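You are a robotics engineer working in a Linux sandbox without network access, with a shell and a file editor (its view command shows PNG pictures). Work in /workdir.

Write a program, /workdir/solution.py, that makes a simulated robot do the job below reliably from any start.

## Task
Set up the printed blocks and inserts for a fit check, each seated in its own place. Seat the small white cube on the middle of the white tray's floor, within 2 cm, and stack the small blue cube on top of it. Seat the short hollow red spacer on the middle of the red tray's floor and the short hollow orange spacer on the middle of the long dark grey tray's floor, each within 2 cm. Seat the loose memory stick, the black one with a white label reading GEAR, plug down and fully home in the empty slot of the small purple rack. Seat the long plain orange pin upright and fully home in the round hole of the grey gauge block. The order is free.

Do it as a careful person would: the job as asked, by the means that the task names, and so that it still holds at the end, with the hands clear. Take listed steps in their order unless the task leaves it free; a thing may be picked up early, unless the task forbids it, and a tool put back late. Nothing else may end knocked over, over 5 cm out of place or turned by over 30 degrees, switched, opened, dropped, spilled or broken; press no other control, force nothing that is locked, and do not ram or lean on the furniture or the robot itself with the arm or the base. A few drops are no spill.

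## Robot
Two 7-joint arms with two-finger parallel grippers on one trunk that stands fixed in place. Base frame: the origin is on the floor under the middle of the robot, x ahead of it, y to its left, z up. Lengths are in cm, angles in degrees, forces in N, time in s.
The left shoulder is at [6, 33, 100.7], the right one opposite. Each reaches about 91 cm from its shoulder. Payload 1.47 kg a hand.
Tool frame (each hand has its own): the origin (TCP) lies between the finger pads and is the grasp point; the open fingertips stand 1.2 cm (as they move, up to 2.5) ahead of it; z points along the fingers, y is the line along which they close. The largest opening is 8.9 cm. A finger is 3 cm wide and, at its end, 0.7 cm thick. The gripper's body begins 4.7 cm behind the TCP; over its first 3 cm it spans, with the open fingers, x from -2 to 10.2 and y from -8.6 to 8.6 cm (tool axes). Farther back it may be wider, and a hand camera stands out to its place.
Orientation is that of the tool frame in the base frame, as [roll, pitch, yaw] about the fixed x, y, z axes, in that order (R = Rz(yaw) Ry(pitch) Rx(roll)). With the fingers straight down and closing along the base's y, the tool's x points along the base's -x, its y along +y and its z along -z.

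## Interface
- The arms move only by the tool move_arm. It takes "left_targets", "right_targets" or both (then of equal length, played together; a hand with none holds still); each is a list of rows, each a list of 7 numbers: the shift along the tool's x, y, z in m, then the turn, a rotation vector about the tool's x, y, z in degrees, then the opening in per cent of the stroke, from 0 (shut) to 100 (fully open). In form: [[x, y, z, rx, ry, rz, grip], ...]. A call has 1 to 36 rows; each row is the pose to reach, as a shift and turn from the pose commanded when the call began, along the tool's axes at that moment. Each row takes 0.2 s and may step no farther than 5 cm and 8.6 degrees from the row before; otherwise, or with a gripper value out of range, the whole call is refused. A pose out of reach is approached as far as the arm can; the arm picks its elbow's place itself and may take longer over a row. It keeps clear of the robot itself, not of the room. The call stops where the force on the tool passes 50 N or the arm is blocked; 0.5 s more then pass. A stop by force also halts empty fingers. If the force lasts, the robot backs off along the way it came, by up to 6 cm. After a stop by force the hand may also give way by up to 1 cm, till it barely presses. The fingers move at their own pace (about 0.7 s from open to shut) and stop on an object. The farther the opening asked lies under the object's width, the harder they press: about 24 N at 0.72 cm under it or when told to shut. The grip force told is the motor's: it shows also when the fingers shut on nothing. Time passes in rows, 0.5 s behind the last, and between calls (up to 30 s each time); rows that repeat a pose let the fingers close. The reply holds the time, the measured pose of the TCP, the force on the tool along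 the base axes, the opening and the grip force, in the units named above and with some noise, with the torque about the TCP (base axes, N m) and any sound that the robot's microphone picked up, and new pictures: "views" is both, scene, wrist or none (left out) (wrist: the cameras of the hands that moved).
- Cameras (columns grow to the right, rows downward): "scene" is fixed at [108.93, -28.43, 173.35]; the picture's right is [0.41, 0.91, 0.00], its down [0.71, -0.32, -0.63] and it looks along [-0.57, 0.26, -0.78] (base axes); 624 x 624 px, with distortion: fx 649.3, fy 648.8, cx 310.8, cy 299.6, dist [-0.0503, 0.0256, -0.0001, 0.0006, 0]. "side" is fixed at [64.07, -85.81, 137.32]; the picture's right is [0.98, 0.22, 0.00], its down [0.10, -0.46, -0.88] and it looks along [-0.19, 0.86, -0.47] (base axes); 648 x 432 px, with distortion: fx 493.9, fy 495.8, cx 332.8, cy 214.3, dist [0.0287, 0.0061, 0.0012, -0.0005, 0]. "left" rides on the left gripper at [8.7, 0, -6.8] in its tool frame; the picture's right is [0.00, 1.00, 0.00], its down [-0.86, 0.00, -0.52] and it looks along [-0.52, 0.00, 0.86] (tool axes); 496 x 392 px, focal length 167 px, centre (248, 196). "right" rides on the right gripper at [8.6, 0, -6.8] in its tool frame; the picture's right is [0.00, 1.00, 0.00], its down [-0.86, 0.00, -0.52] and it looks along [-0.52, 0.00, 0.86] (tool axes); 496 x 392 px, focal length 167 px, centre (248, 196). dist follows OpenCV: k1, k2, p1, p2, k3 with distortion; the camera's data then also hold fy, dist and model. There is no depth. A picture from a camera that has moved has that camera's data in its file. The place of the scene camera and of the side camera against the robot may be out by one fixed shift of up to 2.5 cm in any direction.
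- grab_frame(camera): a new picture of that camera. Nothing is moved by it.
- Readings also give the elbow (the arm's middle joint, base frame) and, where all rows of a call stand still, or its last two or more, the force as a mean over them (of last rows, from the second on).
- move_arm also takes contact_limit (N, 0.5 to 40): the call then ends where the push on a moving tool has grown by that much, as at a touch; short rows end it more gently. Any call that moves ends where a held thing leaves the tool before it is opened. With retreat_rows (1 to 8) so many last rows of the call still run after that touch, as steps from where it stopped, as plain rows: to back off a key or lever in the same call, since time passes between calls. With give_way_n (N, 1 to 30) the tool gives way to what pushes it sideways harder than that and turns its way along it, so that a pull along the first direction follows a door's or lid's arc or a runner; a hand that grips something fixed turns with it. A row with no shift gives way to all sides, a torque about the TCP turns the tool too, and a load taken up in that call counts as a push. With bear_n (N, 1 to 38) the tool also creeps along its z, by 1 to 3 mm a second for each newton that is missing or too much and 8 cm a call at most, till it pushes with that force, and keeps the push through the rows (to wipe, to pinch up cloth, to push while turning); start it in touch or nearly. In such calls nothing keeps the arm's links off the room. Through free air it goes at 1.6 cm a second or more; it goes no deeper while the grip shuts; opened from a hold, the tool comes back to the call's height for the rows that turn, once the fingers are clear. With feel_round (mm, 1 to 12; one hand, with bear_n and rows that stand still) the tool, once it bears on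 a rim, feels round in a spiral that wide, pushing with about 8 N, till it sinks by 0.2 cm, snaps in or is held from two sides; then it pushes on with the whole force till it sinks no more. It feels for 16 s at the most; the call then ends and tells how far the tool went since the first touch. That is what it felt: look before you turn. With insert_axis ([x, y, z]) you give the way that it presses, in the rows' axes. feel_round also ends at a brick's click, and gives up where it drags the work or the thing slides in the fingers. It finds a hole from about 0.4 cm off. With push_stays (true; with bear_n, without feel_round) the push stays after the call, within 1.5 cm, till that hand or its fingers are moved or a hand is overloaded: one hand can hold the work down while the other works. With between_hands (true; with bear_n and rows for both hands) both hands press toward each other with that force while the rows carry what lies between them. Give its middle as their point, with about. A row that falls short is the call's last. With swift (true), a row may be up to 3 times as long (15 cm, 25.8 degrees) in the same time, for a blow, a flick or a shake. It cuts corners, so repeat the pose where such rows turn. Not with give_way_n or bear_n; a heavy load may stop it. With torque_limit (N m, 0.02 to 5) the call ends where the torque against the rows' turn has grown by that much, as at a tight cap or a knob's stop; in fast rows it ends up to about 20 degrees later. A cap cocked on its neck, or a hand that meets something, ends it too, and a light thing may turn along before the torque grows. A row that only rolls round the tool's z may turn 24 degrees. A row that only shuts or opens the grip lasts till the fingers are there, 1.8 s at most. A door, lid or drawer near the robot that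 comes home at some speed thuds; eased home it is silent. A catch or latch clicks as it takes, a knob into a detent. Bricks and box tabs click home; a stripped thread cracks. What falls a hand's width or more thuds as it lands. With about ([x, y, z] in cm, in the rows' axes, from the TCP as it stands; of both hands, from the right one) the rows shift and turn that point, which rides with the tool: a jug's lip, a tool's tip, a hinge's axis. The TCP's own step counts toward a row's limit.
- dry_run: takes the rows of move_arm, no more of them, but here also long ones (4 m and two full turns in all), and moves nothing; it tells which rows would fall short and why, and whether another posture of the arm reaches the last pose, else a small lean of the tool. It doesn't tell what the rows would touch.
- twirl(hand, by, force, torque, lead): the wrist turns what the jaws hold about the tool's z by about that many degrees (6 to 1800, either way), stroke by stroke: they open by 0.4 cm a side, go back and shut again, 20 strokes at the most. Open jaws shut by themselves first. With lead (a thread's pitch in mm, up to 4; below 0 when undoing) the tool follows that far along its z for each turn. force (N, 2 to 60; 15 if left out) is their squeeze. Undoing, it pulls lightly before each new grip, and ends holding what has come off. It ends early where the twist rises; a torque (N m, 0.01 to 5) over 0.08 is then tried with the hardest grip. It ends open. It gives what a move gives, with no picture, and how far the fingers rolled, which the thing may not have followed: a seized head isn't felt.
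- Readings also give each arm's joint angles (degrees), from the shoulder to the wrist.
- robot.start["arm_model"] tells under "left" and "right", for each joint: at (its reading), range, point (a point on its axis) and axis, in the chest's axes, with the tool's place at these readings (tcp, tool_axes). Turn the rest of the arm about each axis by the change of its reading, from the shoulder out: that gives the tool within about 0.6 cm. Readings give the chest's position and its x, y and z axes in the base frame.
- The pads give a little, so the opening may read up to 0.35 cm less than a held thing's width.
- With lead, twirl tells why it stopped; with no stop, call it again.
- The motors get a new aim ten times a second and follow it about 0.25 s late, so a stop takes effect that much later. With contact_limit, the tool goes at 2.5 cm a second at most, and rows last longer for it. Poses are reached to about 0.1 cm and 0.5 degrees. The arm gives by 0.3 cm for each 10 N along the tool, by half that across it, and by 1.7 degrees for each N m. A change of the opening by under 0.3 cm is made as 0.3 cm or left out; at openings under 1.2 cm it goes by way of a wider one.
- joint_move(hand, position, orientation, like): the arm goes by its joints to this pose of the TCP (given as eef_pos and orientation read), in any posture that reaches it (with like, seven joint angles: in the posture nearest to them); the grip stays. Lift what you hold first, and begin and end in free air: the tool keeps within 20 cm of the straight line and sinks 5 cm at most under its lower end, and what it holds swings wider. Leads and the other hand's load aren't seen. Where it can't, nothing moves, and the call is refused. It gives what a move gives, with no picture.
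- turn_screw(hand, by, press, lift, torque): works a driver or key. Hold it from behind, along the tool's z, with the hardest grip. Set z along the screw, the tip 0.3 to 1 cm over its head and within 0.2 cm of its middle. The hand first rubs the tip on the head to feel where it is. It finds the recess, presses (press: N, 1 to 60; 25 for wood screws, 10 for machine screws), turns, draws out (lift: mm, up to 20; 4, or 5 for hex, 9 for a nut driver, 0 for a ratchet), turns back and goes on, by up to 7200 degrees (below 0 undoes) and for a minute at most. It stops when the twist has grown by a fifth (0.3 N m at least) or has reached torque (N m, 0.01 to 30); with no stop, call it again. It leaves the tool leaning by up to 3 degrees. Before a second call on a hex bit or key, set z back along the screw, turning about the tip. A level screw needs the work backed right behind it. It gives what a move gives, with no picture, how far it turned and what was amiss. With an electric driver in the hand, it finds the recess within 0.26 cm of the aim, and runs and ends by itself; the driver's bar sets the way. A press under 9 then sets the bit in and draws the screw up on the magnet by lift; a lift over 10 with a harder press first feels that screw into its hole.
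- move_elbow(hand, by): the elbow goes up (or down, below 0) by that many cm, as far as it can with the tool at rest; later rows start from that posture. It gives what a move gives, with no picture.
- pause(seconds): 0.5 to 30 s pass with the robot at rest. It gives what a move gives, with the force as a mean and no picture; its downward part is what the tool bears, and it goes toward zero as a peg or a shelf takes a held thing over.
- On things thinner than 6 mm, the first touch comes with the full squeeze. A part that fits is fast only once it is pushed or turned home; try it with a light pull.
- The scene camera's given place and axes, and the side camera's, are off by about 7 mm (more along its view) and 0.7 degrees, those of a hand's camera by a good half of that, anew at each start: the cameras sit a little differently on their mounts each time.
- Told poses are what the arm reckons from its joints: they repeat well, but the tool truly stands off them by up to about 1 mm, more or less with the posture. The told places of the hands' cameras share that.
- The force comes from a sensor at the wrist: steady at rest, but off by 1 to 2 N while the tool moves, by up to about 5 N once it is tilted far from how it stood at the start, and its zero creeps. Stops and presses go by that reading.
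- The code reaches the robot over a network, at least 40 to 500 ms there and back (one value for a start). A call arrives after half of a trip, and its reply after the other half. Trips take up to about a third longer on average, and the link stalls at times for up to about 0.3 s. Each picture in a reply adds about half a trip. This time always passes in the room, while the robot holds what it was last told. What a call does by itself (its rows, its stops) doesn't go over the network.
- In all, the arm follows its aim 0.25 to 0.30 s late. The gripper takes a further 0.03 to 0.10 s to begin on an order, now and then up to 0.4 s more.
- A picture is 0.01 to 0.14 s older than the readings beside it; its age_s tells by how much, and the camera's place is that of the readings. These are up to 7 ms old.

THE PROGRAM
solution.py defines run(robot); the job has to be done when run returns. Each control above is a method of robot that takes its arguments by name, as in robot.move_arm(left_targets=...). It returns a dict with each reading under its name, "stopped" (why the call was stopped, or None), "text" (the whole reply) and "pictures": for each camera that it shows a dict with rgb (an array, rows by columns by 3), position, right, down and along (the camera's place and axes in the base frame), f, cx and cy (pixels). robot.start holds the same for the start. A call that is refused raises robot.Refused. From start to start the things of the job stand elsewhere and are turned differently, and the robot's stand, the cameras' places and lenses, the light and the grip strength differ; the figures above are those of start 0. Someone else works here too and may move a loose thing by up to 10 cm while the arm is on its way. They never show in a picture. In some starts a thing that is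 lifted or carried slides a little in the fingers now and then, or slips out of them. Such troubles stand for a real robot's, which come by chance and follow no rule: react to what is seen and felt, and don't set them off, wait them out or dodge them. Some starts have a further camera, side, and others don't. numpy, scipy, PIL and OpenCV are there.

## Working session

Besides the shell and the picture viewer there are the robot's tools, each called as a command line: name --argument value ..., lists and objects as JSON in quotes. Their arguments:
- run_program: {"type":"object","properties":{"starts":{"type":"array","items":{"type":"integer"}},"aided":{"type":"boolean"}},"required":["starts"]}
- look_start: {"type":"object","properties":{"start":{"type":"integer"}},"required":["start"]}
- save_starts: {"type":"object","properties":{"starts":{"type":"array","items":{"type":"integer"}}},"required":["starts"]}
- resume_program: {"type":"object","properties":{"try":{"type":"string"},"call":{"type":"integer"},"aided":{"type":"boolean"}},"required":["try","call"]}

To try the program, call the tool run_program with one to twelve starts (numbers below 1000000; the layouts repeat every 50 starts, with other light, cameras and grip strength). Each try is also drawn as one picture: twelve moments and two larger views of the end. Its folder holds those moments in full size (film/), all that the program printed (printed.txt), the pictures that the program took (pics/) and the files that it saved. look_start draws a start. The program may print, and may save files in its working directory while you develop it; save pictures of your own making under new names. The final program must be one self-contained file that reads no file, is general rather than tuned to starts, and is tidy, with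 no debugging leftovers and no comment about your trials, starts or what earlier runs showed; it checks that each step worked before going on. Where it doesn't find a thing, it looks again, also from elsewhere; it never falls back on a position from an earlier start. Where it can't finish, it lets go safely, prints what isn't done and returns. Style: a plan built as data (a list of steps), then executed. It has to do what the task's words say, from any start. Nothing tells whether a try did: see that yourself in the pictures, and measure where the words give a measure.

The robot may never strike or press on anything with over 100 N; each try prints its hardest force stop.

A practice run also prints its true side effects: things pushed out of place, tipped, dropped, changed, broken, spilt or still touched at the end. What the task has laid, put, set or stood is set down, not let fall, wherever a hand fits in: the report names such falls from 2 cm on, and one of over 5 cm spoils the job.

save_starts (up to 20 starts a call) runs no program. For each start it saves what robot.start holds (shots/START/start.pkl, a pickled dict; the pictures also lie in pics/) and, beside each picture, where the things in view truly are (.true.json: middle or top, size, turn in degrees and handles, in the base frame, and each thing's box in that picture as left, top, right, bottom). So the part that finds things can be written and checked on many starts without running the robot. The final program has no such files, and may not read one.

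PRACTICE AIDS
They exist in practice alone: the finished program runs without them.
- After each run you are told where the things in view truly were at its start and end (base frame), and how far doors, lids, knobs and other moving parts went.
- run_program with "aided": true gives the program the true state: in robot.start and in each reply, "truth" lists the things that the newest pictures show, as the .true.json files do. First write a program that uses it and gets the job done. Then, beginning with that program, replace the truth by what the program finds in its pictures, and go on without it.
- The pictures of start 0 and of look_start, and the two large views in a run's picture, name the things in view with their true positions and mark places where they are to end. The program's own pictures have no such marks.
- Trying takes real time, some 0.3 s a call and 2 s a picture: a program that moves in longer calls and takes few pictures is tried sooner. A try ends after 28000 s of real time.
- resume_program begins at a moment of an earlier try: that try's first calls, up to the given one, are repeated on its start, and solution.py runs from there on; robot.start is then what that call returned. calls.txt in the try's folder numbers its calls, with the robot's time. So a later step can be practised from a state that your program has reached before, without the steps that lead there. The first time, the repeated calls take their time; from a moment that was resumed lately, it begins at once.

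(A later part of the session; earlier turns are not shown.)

```bash
cd /workdir && cat parts/c_scene.py
```

```text
def grid(step, low=(22, -66), high=(92, 66)):
    """Points all over the part of the bench that the arms may reach, at height 0."""
    x, y = np.meshgrid(np.arange(low[0], high[0], step), np.arange(low[1], high[1], step))
    return np.column_stack([x.ravel(), y.ravel(), np.zeros(x.size)])


RESTING = np.array([1.0, 1.0, 0, 15, 0])    # the doubts of a resting thing's pose
HELD = np.array([0.2, 0.1, 0.2, 0, 3])      # and of a held one's
# The likeness that a thing needs where it is expected, anywhere in several views, and nearby in a single view.
PLAUSIBLE, CONVINCING, PLAIN = 0.2, 0.45, 0.62


class Scene:
    """What is known of the bench and the things on it."""

    def __init__(self, arms, views):
        self.arms, self.tracks, self.past = arms, {}, []
        self.last = {}              # where each thing that is not tracked now was last, or should be
        self.clutter, self.top = np.zeros(MAP_SHAPE, np.float32), np.ones(MAP_SHAPE, np.uint8)
        self.bare = grid(1.5, (35, -45), (70, 45))
        self.bench = min(np.arange(70.0, 105), key=lambda height: self.disagreement(views, height))

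    def disagreement(self, views, height):
        """How differently the views show a level plane."""
        points = self.bare + [0, 0, height]
        points = points[np.all([view.shows(points) for view in views], axis=0)]
        shades = np.array([np.log(view.rgb[view.index(view.project(points))] + 30) for view in views])
        return (shades - np.median(shades, axis=1, keepdims=True)).std(0).mean() if len(points) > 100 else np.inf

    @property
    def poses(self):
        return {name: track.pose for name, track in self.tracks.items()}

    def heights(self, without=()):
        return height_map(self.clutter + np.float32(self.bench), {name: pose for name, pose in self.poses.items() if name not in without})

    def terrain(self, without=()):
        return Terrain(self.heights(without))

    def balance(self, views):
        points = self.bare[self.heights()[cells(self.bare)] < self.bench + 0.1] + [0, 0, self.bench]
        for view in views:
            view.balance(points)

    def settle(self, spreads=(0.6, 0.6)):
        for spread in spreads:
            self.bench += adjust([*self.tracks.values(), *self.past], self.arms, spread)

    def best(self, name, poses, views, others):
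        """Of these guesses, the one that the views bear out best, as its likeness and a new track.

        One that is largely hidden counts for less, as it takes little to mistake something else for it.
        """
        def scored(guess):
            pose, sightings = fitted(name, guess, views, others, RESTING)
            share = max((sighting.share for sighting in sightings), default=0)
            return likeness(name, pose, sightings, others) * min(1, share / 0.8), Track(name, pose, sightings)

        if not poses:
            return 0, None
        _, track = first = max(map(scored, poses), key=lambda entry: entry[0])
        nudged = [track.pose.moved(0.7 * level(track.pose.heading + turn)) for turn in range(0, 360, 90)]
        return max([first, *map(scored, nudged)], key=lambda entry: entry[0])

    def spots(self, name):
        """Where a thing could rest: on the bench, and if it is loose also on a flat thing."""
        points = grid(0.4 if max(KINDS[name].size) < 10 else 1.0) + [0, 0, self.bench]
        if KINDS[name].bare is None:
            return points
        bases = {other: pose for other, pose in self.poses.items() if other != name and KINDS[other].period and not pose.lying}
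        points[:, 2] = height_map(np.full(MAP_SHAPE, self.bench, np.float32), bases)[cells(points)]
        others = height_map(np.where(self.clutter > 15, 1000, np.float32(self.bench)), {other: pose for other, pose in self.poses.items() if other != name})
        under = cells(points)
        flat = (cv2.dilate(others, disc(0.4))[under] < points[:, 2] + 0.1) & (cv2.erode(others, disc(0.4))[under] > points[:, 2] - 0.1)
        return points[flat & (self.top[under] > 0)]

    def search(self, name, views, others, where=None):
        """The best pose of a thing in the views, on all its possible spots or on those that a test lets through."""
        spots, (base, home) = self.spots(name), HOMES.get(name, (None, None))
        homes = [replace(self.poses[base], at=self.poses[base].place(home))] if base in self.tracks else []
        if where:
            spots, homes = spots[where(spots)], [pose for pose in homes if where(pose.at)]
        return self.best(name, candidates(name, views, spots) + homes, views, others)

    def calibrate(self, views):
        """Finds roughly how the cameras sit, from things that each view shows plainly by itself."""
        self.balance(views)
        for name in ("blue cube", "rack", "gauge"):
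            kind = KINDS[name]
            tracks = [track for score, track in (self.search(name, [view], {}) for view in views) if score > CONVINCING]
            groups = [[other for other in tracks if alike(kind, track.pose, other.pose, 3.5, 15)] for track in tracks]
            if len(group := max(groups, key=len, default=[])) > 1:
                first = group[0].pose
                turned = [replace(track.pose, heading=first.heading + wrap(track.pose.heading - first.heading, kind.period)) for track in group]
                sightings = [track.sightings[0].view.sight(name, pose, {}, 1.5) for track, pose in zip(group, turned)]
                self.tracks[name] = Track(name, first, [sighting for sighting in sightings if sighting])
        self.settle((20, 5, 2, 1, 0.6))
        self.tracks = {}

    def discover(self, names, views):
        """Looks for things all over the views, and fits everything together anew."""
        for name in names:
            score, track = self.search(name, views, self.poses)
            if score > CONVINCING:
                self.tracks[name] = track
        for reach in (3, 2, 1.5):
            for name, track in self.tracks.items():
                track.sightings = [sighting for view in views if (sighting := view.sight(name, track.pose, self.poses, reach))]
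            self.settle((reach / 3,) * 2)
        self.balance(views)
        self.map_clutter(views)

    def forget(self, name):
        if track := self.tracks.pop(name, None):
            self.past.append(track)
            self.last[name] = track.pose

    def check(self, name, view, load):
        """Checks a thing against a new view, and forgets it unless it is where it was expected or plainly nearby."""
        others, old = {**self.poses, **load}, self.tracks.get(name)
        expected = old.pose if old else self.last[name]
        if old and not view.sight(name, expected, others, 1.5):
            return
        track = Track(name, *fitted(name, expected, [view], others, RESTING))
        score = likeness(name, track.pose, track.sightings, others) * alike(KINDS[name], track.pose, expected, 0.5, 20)
        rival_score, rival = self.search(name, [view], others, lambda spots: np.linalg.norm(spots - expected.at, axis=-1) < 12)
        if rival_score > max(score + 0.08, PLAIN):
            score, track = rival_score, rival
        if score < PLAUSIBLE:
            self.forget(name)
        elif old and alike(KINDS[name], track.pose, old.pose, 1, 20) and np.abs(track.sightings[0].misfit(old.pose)).mean() < 2:
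            old.sightings += track.sightings
        else:
            self.forget(name)
            self.tracks[name] = track
        self.settle()

    def find(self, name, newest, earlier, load):
        """Looks for a lost thing wherever a new view and an earlier one both overlook the bench."""
        earlier = sorted(earlier, key=lambda view: np.linalg.norm(view.at - newest.at))[:3]
        score, track = self.search(name, [newest, *earlier], {**self.poses, **load},
                                   lambda spots: newest.overlooks(spots) & np.any([view.overlooks(spots) for view in earlier], axis=0))
        if score > CONVINCING and len(track.sightings) > 1:
            self.tracks[name] = track
            self.settle()

    def hold_seen(self, name, hold, view):
        """The hold as the hand's camera shows it, which differs from the known one if the thing has slid."""
        known = view.hand.carried(hold)
        guesses = [known.moved(view.hand.axes @ [x, 0, z]) for x, z in ((0, 0), (0, -0.6), (-0.6, 0), (0.6, 0), (0, -1.2))]
        fits = [fitted(name, guess, [view], {}, HELD) for guess in guesses]
        scores = [sightings[0].agreement(pose).mean() - 0.1 * np.linalg.norm(pose.at - known.at) if sightings else 0 for pose, sightings in fits]
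        pose, sightings = fits[np.argmax(scores)]
        if max(scores) < 0.3 or np.abs(sightings[0].misfit(known) - sightings[0].misfit(pose)).mean() < 1.2:
            return hold
        return Pose(view.hand.local(pose.at) * [1, 0, 1], 0, pose.lean - view.hand.lean)

    def free_spots(self, name):
        """Roomy spots on the bare bench between the arms, best first."""
        free = np.uint8((self.heights(without=[name]) < self.bench + 0.1) & (self.top > 0))
        room = CELL * cv2.distanceTransform(free, cv2.DIST_L2, 5)[cells(self.bare)]
        costs = np.hypot(self.bare[:, 0] - 46, self.bare[:, 1]) / 10 + 25 / room.clip(0.1, 8)
        spots = []
        for index in np.argsort(costs):
            if room[index] > 4 and len(spots) < 4 and all(np.linalg.norm(self.bare[index] - spot) > 5 for spot in spots):
                spots.append(self.bare[index])
        return [spot + [0, 0, self.bench] for spot in spots]

    def map_clutter(self, views):
        """Finds the bare bench, and how high at most anything unknown stands on it."""
        masks = []
        for view in views:
            known = np.zeros_like(view.open_to_sight)
            for name, pose in self.poses.items():
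                view.paint(known, pose.place(KINDS[name].corners), 1)
            masks.append((view.bench_map() | cv2.dilate(known, np.ones((7, 7)))) & view.open_to_sight)
        points = np.dstack([*(np.indices(MAP_SHAPE) * CELL + MAP_ORIGIN[:, None, None]), np.zeros(MAP_SHAPE)])[2::5, 2::5]

        def seen_through(height):
            return np.any([mask[view.index(view.project(points + [0, 0, self.bench + height]))] for view, mask in zip(views, masks)], axis=0)

        empty = seen_through(0)
        _, labels, stats, _ = cv2.connectedComponentsWithStats(cv2.morphologyEx(np.uint8(empty), cv2.MORPH_OPEN, np.ones((5, 5))))
        bare = np.uint8(labels == 1 + stats[1:, cv2.CC_STAT_AREA].argmax())
        top = cv2.dilate(cv2.morphologyEx(bare, cv2.MORPH_CLOSE, np.ones((7, 7))), np.ones((3, 3)))
        solid = ~empty & (np.cumsum(bare, axis=0) > 0)
        heights = np.zeros(bare.shape, np.float32)
        for height in (1, 2, 4, 6, 8, 11, 14, 18, 24, 30):
            heights[solid] = height
            solid &= ~seen_through(height)
        count, blobs = cv2.connectedComponents(np.uint8(heights > 0))
        heights = np.float32(ndimage.maximum(heights, blobs, range(count)))[blobs]
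        self.clutter, self.top = (np.repeat(np.repeat(coarse, 5, 0), 5, 1) for coarse in (heights, top))
        self.bare = points[cv2.erode(bare, np.ones((3, 3))) > 0]
```

```bash
cd /workdir && cat parts/d_job.py; cat dev/build.sh dev/wrap_tail.py
```

```text
# --------------------------------------------------------------------------------------- planning

HOVER = 7.0                         # a hand looks from this high over where it takes a thing
SKIM = 0.2                          # the fingers stay this far over what a lying thing rests on
PLAY = (1.1, 0.7, 0.3)              # gaps to choose from between each finger and the thing
ANY_HEADING = tuple(range(0, 360, 15))


@dataclass(frozen=True)
class Goal:
    """The poses, all equally good, in which a thing may end."""
    poses: list
    depth: float = 0.0              # how far it then is down a hole


@dataclass(frozen=True)
class Route:
    """One way for one arm to bring a thing to its goal."""
    arm: Arm
    pick: Pose
    opening: float
    hold: Pose
    end: Pose
    cost: float


def same_poses(kind, pose):
    """The poses that describe a resting thing just as well."""
    if pose.lying:
        return [pose, replace(pose, heading=pose.heading + 180, lean=-pose.lean if kind.period else pose.lean)]
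    return [replace(pose, heading=pose.heading + turn) for turn in range(0, 360, kind.period or 15)]


def grasps(kind, pose, stand_up):
    """Yields hand poses that take a thing where it rests, each with the hold that it gives."""
    for way in same_poses(kind, pose):
        for lean in () if stand_up and way.lean < 0 else (45, 50, 55) if stand_up else (0, 15, 30, 40):
            sin, cos = np.sin(np.radians(lean)), np.cos(np.radians(lean))
            up = (SKIM if way.lying else kind.bare) + FINGER_HALF_WIDTH * sin - kind.half_height(way.lean)
            ahead = kind.size[2] / 2 - kind.bare - FINGER_HALF_WIDTH * cos if stand_up else 1.1 * sin
            tips = Pose(way.at + ahead * level(way.heading) + [0, 0, up], way.heading, lean)
            hand = tips.moved(FINGER_TIP * tips.axes[:, 2])
            yield hand, Pose(hand.local(way.at), 0, way.lean - lean)


def tightness(terrain, name, pose, hand, play, depth=0.0):
    """How cramped a hand is with its fingers about a resting thing; infinite if either does not fit there."""
    kind = KINDS[name]
    body = pose.raised(depth + 0.3).place(np.vstack([kind.corners * [0.6, 0.6, 1], [0, 0, -kind.size[2] / 2]]))
    room = terrain.room(hand.place(hand_points(kind.size[1] + 2 * play)))
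    return 0.6 / room if room and (body[:, 2] > terrain.heights[cells(body)]).all() else np.inf


def endings(terrain, arm, name, hold, goal):
    """The poses of a goal in which an arm can leave a thing from this hold, with their costs, best first."""
    found = []
    for pose in goal.poses:
        hand = pose.carrier(hold)
        strain = max(arm.strain(hand), arm.strain(hand.raised(HOVER + goal.depth)))
        if strain < np.inf and abs(hand.lean) < 65:
            found.append((strain + tightness(terrain, name, pose, hand, PLAY[-1], goal.depth), pose))
    return sorted((entry for entry in found if entry[0] < np.inf), key=lambda entry: entry[0])


def routes(terrain, arms, name, start, goal):
    """The ways to bring a thing from where it rests to a goal with one grip, best first."""
    kind, found, ends = KINDS[name], [], {}
    stand_up = start.lying and not goal.poses[0].lying
    liked_lean = 50 if stand_up else 10 if goal.depth else 30
    for pick, hold in grasps(kind, start, stand_up):
        for arm in arms:
            cost = max(arm.strain(pick), arm.strain(pick.raised(HOVER))) + abs(pick.lean - liked_lean) / 20
            if cost == np.inf:
                continue
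            tight, play = min((tightness(terrain, name, start, pick, play) + 0.5 / play, play) for play in PLAY)
            if tight == np.inf:
                continue
            if (arm, hold.lean) not in ends:
                ends[arm, hold.lean] = endings(terrain, arm, name, hold, goal)[:2]
            hand = arm.unwound(pick)
            cost += tight + min(0.8, abs(hand.heading - arm.pose.heading) / 60 + abs(hand.lean - arm.pose.lean) / 30
                                + np.linalg.norm(hand.at - arm.pose.at) / 50)
            found += [Route(arm, hand, kind.size[1] + 2 * play, hold, end, cost + more) for more, end in ends[arm, hold.lean]]
    return sorted(found, key=lambda route: route.cost)


def way(terrain, arm, start, target, points):
    """The stops on the way to a pose: up as far as these points of the hand need, across, and down."""
    target = arm.unwound(target)
    stops = [start, target]
    if any(arm.strain(pose) == np.inf for pose in start.way_to(target, 3, 8)):
        outward = [(pose.at - arm.shoulder) * [1, 1, 0] for pose in stops]
        stops[1:1] = [pose.moved(out * min(0, 48 / np.linalg.norm(out) - 1)) for pose, out in zip(stops, outward)]
    passed = [start] + [pose for a, b in zip(stops, stops[1:]) for pose in a.way_to(b, 1.5, 5)]
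    height = max(pose.at[2] + terrain.lift_needed(pose.place(points)) for pose in passed)
    stops = [start] + [pose.raised(max(0, height - pose.at[2])) for pose in stops] + [target]
    return [b for a, b in zip(stops, stops[1:]) if len(a.way_to(b, 0.1, 0.5)) > 1]


def outline_of(opening, name=None, hold=None):
    """Points all round a hand and what it holds."""
    if name is None:
        return hand_points(opening)
    return np.vstack([hand_points(KINDS[name].size[1]), hold.place(KINDS[name].corners)])


# ---------------------------------------------------------------------------------------- the job

# Where the hands look from at first: ahead, aside and over the bench, heading (the left hand's) and lean.
SURVEY = [(44, 32, 26, -90, 20), (36, 24, 26, 0, 35)]
# Where they look for a thing that is lost, once its last place has shown nothing.
SWEEP = [(x, y) for y in (0, -25, 25, -48, 48) for x in (42, 62)]
# Where a plug is tried, across and along the slot from where that was seen.
TAPS = sorted(((0.18 * i, 0.22 * j) for i in range(-3, 4) for j in range(-1, 2)), key=lambda tap: np.hypot(tap[0], 1.5 * tap[1]))


@dataclass(frozen=True)
class Load:
    arm: Arm
    name: str
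    hold: Pose


class Job:
    def __init__(self, robot):
        self.arms = [Arm(robot, "left"), Arm(robot, "right")]
        self.first_views = [View(arm) for arm in self.arms]
        self.scene = Scene(self.arms, self.first_views)
        self.load = None

    # Moving about

    def outline(self, arm):
        if self.load and self.load.arm is arm:
            return outline_of(0, self.load.name, self.load.hold)
        return outline_of(arm.opening)

    def clear_pose(self, arm, pose):
        """This pose, raised till the hand is well clear of everything."""
        return pose.raised(max(0, self.scene.terrain().lift_needed(pose.place(self.outline(arm)))))

    def travel(self, arm, target):
        for stop in way(self.scene.terrain(), arm, arm.pose, target, self.outline(arm)):
            arm.move(stop, step=1.5 if self.load and self.load.arm is arm else 3.0)

    def park(self, arm):
        spot = Pose(arm.shoulder * [1, 1, 0] + [21, 19 * arm.side, self.scene.bench + 30], 0, 10)
        if np.linalg.norm(arm.pose.at - spot.at) > 3:
            self.travel(arm, spot)
            arm.untangle()

    def make_way_for(self, arm):
        for other in self.arms:
            if other is not arm:
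                self.park(other)

    # Looking

    def look(self, arm):
        view = arm.look()
        self.scene.balance([view])
        return view

    @property
    def in_hand(self):
        return {self.load.name: self.load.arm.pose.carried(self.load.hold)} if self.load else {}

    def check(self, name, view):
        self.scene.check(name, view, self.in_hand)
        return name in self.scene.tracks

    def inspect(self, point, aside=0):
        """Takes a close view of a point on the bench, with whichever hand suits; None if neither gets there."""
        options = []
        for arm in self.arms:
            heading = arm.bearing(point)
            over = np.array([*point[:2], self.scene.bench + 23]) + aside * level(heading + 90)
            for lean, back in ((30, 3), (10, -3), (40, 10), (45, 20)):
                eye = Pose(over - back * level(heading), heading, lean)
                hand = self.clear_pose(arm, eye.moved(-eye.axes @ CAMERA))
                cost = arm.strain(hand) + abs(back - 3) / 5 + (hand.place(CAMERA)[2] - eye.at[2]) / 3
                options.append((cost + np.linalg.norm(hand.at - arm.pose.at) / 40, arm, hand))
        for cost, arm, hand in sorted(options, key=lambda option: option[0]):
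            if cost < np.inf:
                self.make_way_for(arm)
                if arm.can_follow(way(self.scene.terrain(), arm, arm.pose, hand, self.outline(arm))):
                    self.travel(arm, hand)
                    return self.look(arm)
        return None

    def survey(self):
        views = list(self.first_views)
        for ahead, aside, height, heading, lean in SURVEY:
            for arm in self.arms:
                arm.move(Pose(np.array([ahead, aside * arm.side, self.scene.bench + height]), heading * arm.side, lean))
                views.append(arm.look())
        self.scene.calibrate(views)
        self.scene.discover([name for name, kind in KINDS.items() if kind.bare is None], views)
        for name in ("gauge", "rack"):
            if name in self.scene.tracks and (view := self.inspect(self.scene.poses[name].at)):
                views.append(view)
        self.scene.discover([name for name in KINDS if name not in self.scene.tracks], views)

    def locate(self, name):
        """The pose of a thing; if that is not known, looks for it, first where it was last and then everywhere."""
        last = self.scene.last.get(name)
        lookouts = [(last.at, aside) for aside in (-7, 7, 0) if last] + [(point, 0) for point in SWEEP]
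        views = []
        for point, aside in lookouts:
            if name not in self.scene.tracks and (view := self.inspect(point, aside)):
                if views:
                    self.scene.find(name, view, views, self.in_hand)
                views.append(view)
        if name not in self.scene.tracks:
            raise Mishap(f"the {name} is nowhere to be seen")
        return self.scene.poses[name]

    # Choosing how to move a thing

    def route(self, name, goal):
        """The best route that its arm can really follow from where it is, or None."""
        terrain, around = self.scene.terrain(without=[name]), self.scene.terrain()
        for route in routes(terrain, self.arms, name, self.locate(name), goal)[:16]:
            arm, end = route.arm, route.end.carrier(route.hold)
            self.make_way_for(arm)
            there = way(around, arm, arm.pose, route.pick.raised(HOVER), outline_of(OPEN))
            onward = way(terrain, arm, route.pick, end, outline_of(0, name, route.hold))
            if arm.can_follow([*there, route.pick, *onward]):
                return route
        return None

    def spare_goal(self, name):
        """Any roomy spot on the bench."""
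        kind = KINDS[name]
        return Goal([Pose(spot + [0, 0, kind.half_height(kind.leans[0])], heading, kind.leans[0])
                     for spot in self.scene.free_spots(name) for heading in ANY_HEADING])

    def relay(self, name, goal):
        """A place on the bench that a thing can be brought to and from which it can go on to its goal, or None."""
        kind, start, terrain = KINDS[name], self.locate(name), self.scene.terrain(without=[name])
        rests = [(0, 0)] * (0 in kind.leans) + [(heading, 90) for heading in (-30, 0, 30)] * start.lying
        found = []
        for spot in self.scene.free_spots(name):
            for heading, lean in rests:
                rest = Pose(spot + [0, 0, kind.half_height(lean)], heading, lean)
                there = Goal(same_poses(kind, rest) if lean else [replace(rest, heading=turn) for turn in ANY_HEADING])
                if (first := routes(terrain, self.arms, name, start, there)) and (then := routes(terrain, self.arms, name, rest, goal)):
                    found.append((first[0].cost + then[0].cost, there))
        return next((there for _, there in sorted(found, key=lambda entry: entry[0])[:4] if self.route(name, there)), None)

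    def blocker(self, name, goal):
        """A loose thing without which this one could be brought to its goal, or None."""
        start = self.locate(name)
        loose = [other for other in self.scene.tracks if other != name and KINDS[other].bare]
        if routes(self.scene.terrain(without=[name]), self.arms, name, start, goal):
            return None
        return next((other for other in loose if routes(self.scene.terrain(without=[name, other]), self.arms, name, start, goal)), None)

    def prepare(self, name, goal):
        """Sees to it that one grip will do: by a fresh posture, by handing the thing on over the bench, or by making room."""
        if self.route(name, goal):
            return
        for arm in self.arms:
            self.park(arm)
        if self.route(name, goal):
            return
        if there := self.relay(name, goal):
            self.fetch(name, there)
            self.set_down(lambda: there)
        elif other := self.blocker(name, goal):
            aside = self.spare_goal(other)
            self.fetch(other, aside)
            self.set_down(lambda: aside)

    # Taking and leaving

    def fetch(self, name, goal):
        """Picks a thing up, in a hold that suits the goal, once a look from over it has shown where it is."""
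        seen_by = None
        for _ in range(5):
            route = self.route(name, goal)
            if route is None:
                raise Mishap(f"no grip on the {name} suits")
            arm, hover = route.arm, self.clear_pose(route.arm, route.pick.raised(HOVER))
            if seen_by is arm and len(arm.pose.way_to(hover, 2.5, 10)) == 1:
                return self.take(name, route)
            self.travel(arm, hover)
            seen_by = arm if self.check(name, self.look(arm)) else None
        raise Mishap(f"the {name} does not stay put")

    def take(self, name, route):
        arm, lying = route.arm, self.scene.poses[name].lying
        arm.opening = route.opening
        arm.move(route.pick.raised(arm.pose.at[2] - route.pick.at[2]))
        self.scene.forget(name)
        touch = arm.lower(route.pick, past=SKIM + 0.4 if lying else 0)
        if touch is not None and touch > 0.4:
            raise Mishap(f"the fingers met something over the {name}")
        if touch is not None or lying:
            arm.move(route.pick.raised(0 if touch is None else touch + SKIM))
        arm.grip(0)
        if not arm.holds(name):
            raise Mishap(f"the fingers did not close on the {name}")
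        self.load = Load(arm, name, route.hold)
        arm.rise(1.5)

    def bring(self, goal_of, base=None):
        """Carries the load over its goal, checking its hold and its base there; returns its pose to be and the hand's."""
        arm, name = self.load.arm, self.load.name
        looked_at = None
        for _ in range(5):
            goal = goal_of()
            found = endings(self.scene.terrain(), arm, name, self.load.hold, goal)
            if not found:
                raise Mishap(f"the {name} cannot be left at its goal")
            _, end = min(found, key=lambda entry: entry[0] + min(abs(wrap(entry[1].heading - arm.pose.heading)) / 30, 0.8))
            hand = arm.unwound(end.carrier(self.load.hold))
            over = hand.raised(goal.depth + 2)
            self.make_way_for(arm)
            if looked_at and len(looked_at.way_to(over, 1.5, 10)) == 1:
                self.travel(arm, over)
                return end, hand
            self.travel(arm, self.clear_pose(arm, over.moved(-3.5 * level(over.heading) * (over.lean > -10))))
            view = self.look(arm)
            self.load = replace(self.load, hold=self.scene.hold_seen(name, self.load.hold, view))
            looked_at = over if base is None or self.check(base, view) else None
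        raise Mishap(f"the {name} could not be lined up")

    def release(self, end):
        """Lets go of the load, which rests in about this pose, and checks it from above."""
        arm, name = self.load.arm, self.load.name
        if not arm.holds(name):
            raise Mishap(f"the {name} is no longer in the fingers")
        self.scene.last[name] = replace(end, at=np.array([*arm.pose.carried(self.load.hold).at[:2], end.at[2]]))
        arm.grip(KINDS[name].size[1] + 2 * PLAY[-1])
        self.load = None
        arm.rise(HOVER)
        arm.grip(OPEN)
        self.check(name, self.look(arm))

    def set_down(self, goal_of, base=None):
        """Lowers the load till it stands, and lets go."""
        end, hand = self.bring(goal_of, base)
        touch = self.load.arm.lower(hand, past=0.8)
        if touch is None or touch > 1.0:
            raise Mishap(f"the {self.load.name} did not touch down where it should")
        self.release(end)

    def push_home(self, end):
        arm = self.load.arm
        arm.lower(arm.pose, past=0.6, force=8)
        self.release(end)

    def tap_in(self, goal_of, base):
        """Tries the slot with light taps, at the likeliest places first, and pushes the load home."""
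        end, hand = self.bring(goal_of, base)
        arm, depth = self.load.arm, goal_of().depth
        for across, along in TAPS:
            aim = hand.moved(across * level(hand.heading) + along * level(hand.heading + 90))
            arm.move(aim.raised(depth + 0.5))
            touch = arm.lower(aim, past=0.6, slow=depth + 0.5)
            if touch is None or not arm.holds(self.load.name):
                break
            if touch < depth / 2:
                return self.push_home(end)
            arm.rise(0.5)
        raise Mishap(f"the {self.load.name} found no way into the {base}")

    def feel_in(self, goal_of, base):
        """Lets the load feel its way into the hole, and pushes it home."""
        end, hand = self.bring(goal_of, base)
        arm, depth = self.load.arm, goal_of().depth
        touch = arm.lower(hand, past=0.6, slow=depth + 0.7)
        if touch is not None and touch > 0.4 and arm.holds(self.load.name):
            arm.stand(3, bear_n=10, feel_round=4, insert_axis=(-arm.tool_axes[2]).tolist())
        if arm.pose.at[2] > hand.at[2] + 0.6:
            raise Mishap(f"the {self.load.name} did not go down the {base}")
        self.push_home(end)

    def still_held(self):
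        """Checks the load, if there is one; if it is gone, notes where it should have come down."""
        if self.load:
            arm, name = self.load.arm, self.load.name
            arm.stand(2)
            if not arm.holds(name):
                lean = KINDS[name].leans[0]
                self.scene.last[name] = Pose(np.array([*arm.pose.at[:2], self.scene.bench + KINDS[name].half_height(lean)]), 0, lean)
                self.load = None
        return self.load is not None

    def recover(self):
        """Puts down what is still held, and leaves the hands open and clear of the bench."""
        for _ in range(2):
            if self.still_held():
                with suppress(Mishap):
                    self.load.arm.rise(4)
                    aside = self.spare_goal(self.load.name)
                    self.set_down(lambda: aside)
        for arm in self.arms:
            if self.still_held() and self.load.arm is arm:
                arm.lower(arm.pose.raised(self.scene.bench + FINGER_TIP - arm.pose.at[2]))
                self.load = None
            if arm.opening < OPEN:
                arm.grip(max(arm.opening, float(arm.read("grip_width")) + 2 * PLAY[-1]))
                arm.rise(max(0, self.scene.bench + 15 - arm.pose.at[2]))
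                arm.grip(OPEN)

    # Steps

    def goal(self, step):
        base = self.locate(step.base)
        at = base.place(step.spot) + [0, 0, KINDS[step.thing].half_height(0) - step.depth]
        return Goal([Pose(at, base.heading + turn) for turn in step.turns], step.depth)

    def done(self, step):
        if step.thing not in self.scene.tracks or step.base not in self.scene.tracks:
            return False
        pose = self.scene.poses[step.thing]
        miss = pose.at - self.goal(step).poses[0].at
        return np.hypot(*miss[:2]) < step.within and abs(miss[2]) < 0.3 and not pose.lying

    def perform(self, step):
        self.locate(step.thing)
        goal = self.goal(step)
        if self.done(step):
            return
        self.prepare(step.thing, goal)
        self.fetch(step.thing, goal)
        try:
            step.seat(self, lambda: self.goal(step), step.base)
        except Mishap:
            if not self.still_held():
                raise
            self.load.arm.rise(step.depth + 2)
            step.seat(self, lambda: self.goal(step), step.base)

    def attempt(self, step):
        for _ in range(4):
            if self.done(step):
                return
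            try:
                self.perform(step)
            except Mishap as mishap:
                print(f"{step.thing}: {mishap}")
                with suppress(Mishap):
                    self.recover()
                    self.review(step.base, step.thing)

    def review(self, *names):
        """Looks once more at those of these things that are taken to be in a known place."""
        view = None
        for name in names:
            if pose := self.scene.poses.get(name):
                if view is None or np.linalg.norm((view.at - pose.at)[:2]) > 12:
                    view = self.inspect(pose.at, aside=6)
                if view:
                    self.check(name, view)


@dataclass(frozen=True)
class Step:
    thing: str
    base: str                       # what it is to stand on or in
    spot: tuple                     # where on that, in the base's own axes
    seat: Callable
    within: float                   # how far off the spot it may be found to count as done
    depth: float = 0.0              # how far it goes down a hole there
    turns: tuple = ANY_HEADING      # the headings that it may have against its base


def tray_middle(name):
    return 0, 0, KINDS[name].parts[0].floor


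PLAN = [
    Step("white cube", "white tray", tray_middle("white tray"), Job.set_down, within=1.2),
    Step("blue cube", "white cube", (0, 0, 1), Job.set_down, within=0.6),
    Step("red spacer", "red tray", tray_middle("red tray"), Job.set_down, within=1.2),
    Step("orange spacer", "dark tray", tray_middle("dark tray"), Job.set_down, within=1.2),
    Step("stick", "rack", (*SLOT, 0.7), Job.tap_in, within=0.8, depth=1.0, turns=(0, 180)),
    Step("pin", "gauge", (0, 0, 1.75), Job.feel_in, within=0.6, depth=3.0),
]


def run(robot):
    job = Job(robot)
    with suppress(Mishap):
        job.survey()
    for _ in range(3):
        for step in PLAN:
            if all(job.done(earlier) for earlier in PLAN if earlier.thing == step.base):
                job.attempt(step)
        for step in PLAN:
            with suppress(Mishap):
                job.review(step.base, step.thing)
        if all(job.done(step) for step in PLAN):
            break
    for arm in job.arms:
        with suppress(Mishap):
            job.park(arm)
    undone = [step.thing for step in PLAN if not job.done(step)]
    print(f"Not done: {', '.join(undone)}." if undone else "Everything is seated.")
cd /workdir; cat parts/a_geometry.py parts/b_arm.py parts/c_vision.py parts/c_scene.py parts/d_job.py > prog.py
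if [ "$1" = final ]; then cp prog.py solution.py; else cat prog.py dev/wrap_tail.py > solution.py; fi
python3 -c "import solution" && wc -l prog.py


# ---- development wrapper
_run=run
_T=[]
def _note(*a): _T.append('%d '%len(_spy.log)+' '.join(str(x) for x in a))
def _fmt(p): return 'None' if p is None else '(%.2f %.2f %.2f h%.0f l%.0f)'%(*p.at,p.heading,p.lean)
class _Spy:
    def __init__(s,robot): s._r=robot; s.start=robot.start; s.Refused=robot.Refused; s.log=[('start',{},robot.start)]
    def __getattr__(s,n):
        f=getattr(s._r,n)
        def g(**kw):
            try: r=f(**kw)
            except s.Refused as e: s.log.append((n,kw,Exception(str(e)))); _note('REFUSED',n,e); raise
            s.log.append((n,kw,r)); return r
        return g
def _trace(cls,name,show):
    f=getattr(cls,name)
    def g(self,*a,**k):
        try: r=f(self,*a,**k)
        except Mishap as m:
            if not getattr(m,'told',0): _note('MISHAP',name,m); m.told=1
            raise
        t=show(self,r,*a)
        if t: _note(name,t)
        return r
    setattr(cls,name,g)
_B=[]
_lk=likeness
def likeness(*a):
    r=_lk(*a)
    import sys
    if sys._getframe(1).f_code.co_name=='check': _B.append('%.2f'%r)
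    return r
_trace(Scene,'best',lambda s,r,n,*a:_B.append('%.2f'%r[0]))
def _up(s,r,n,views,*a):
    t='%s %s %s n=%d'%(n,'/'.join(_B[-2:]),_fmt(s.poses.get(n)),len(s.tracks[n].sightings) if n in s.tracks else 0); _B.clear(); return t
_trace(Scene,'check',_up); _trace(Scene,'find',_up)
_trace(Scene,'discover',lambda s,r,names,v:'bench %.2f '%s.bench+' '.join(n+':'+b for n,b in zip(names,_B[-len(names):])))
_trace(Scene,'hold_seen',lambda s,r,n,h,v:'%s %s -> %s'%(n,_fmt(h),_fmt(r)) if r is not h else '')
_trace(Arm,'lower',lambda s,r,*a:'%s %s'%(s.hand,r if r is None else round(r,2)))
_trace(Job,'take',lambda s,r,n,route:'%s %s %s open %.1f'%(n,route.arm.hand,_fmt(route.pick),route.opening))
_trace(Job,'bring',lambda s,r,*a:'%s hand %s bench %.2f'%(_fmt(r[0]),_fmt(r[1]),s.scene.bench))
_trace(Job,'relay',lambda s,r,n,g:'%s %s'%(n,r and _fmt(r.poses[0])))
_trace(Job,'blocker',lambda s,r,n,g:'%s %s'%(n,r))
_trace(Job,'route',lambda s,r,n,g:'' if r else n+' none')
for _n in ('perform','recover','review','survey','set_down','tap_in','feel_in'): _trace(Job,_n,lambda *a:'')
def run(robot):
    import pickle,traceback,time
    global _spy
    _spy=_Spy(robot); t0=time.process_time()
    try: _run(_spy)
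    except Exception: print(traceback.format_exc()[-900:]); _note(traceback.format_exc())
    finally:
        pickle.dump(_spy.log,open('log.pkl','wb')); _note('cpu %.0f'%(time.process_time()-t0)); open('trace.txt','w').write('\n'.join(_T)+'\n')
```

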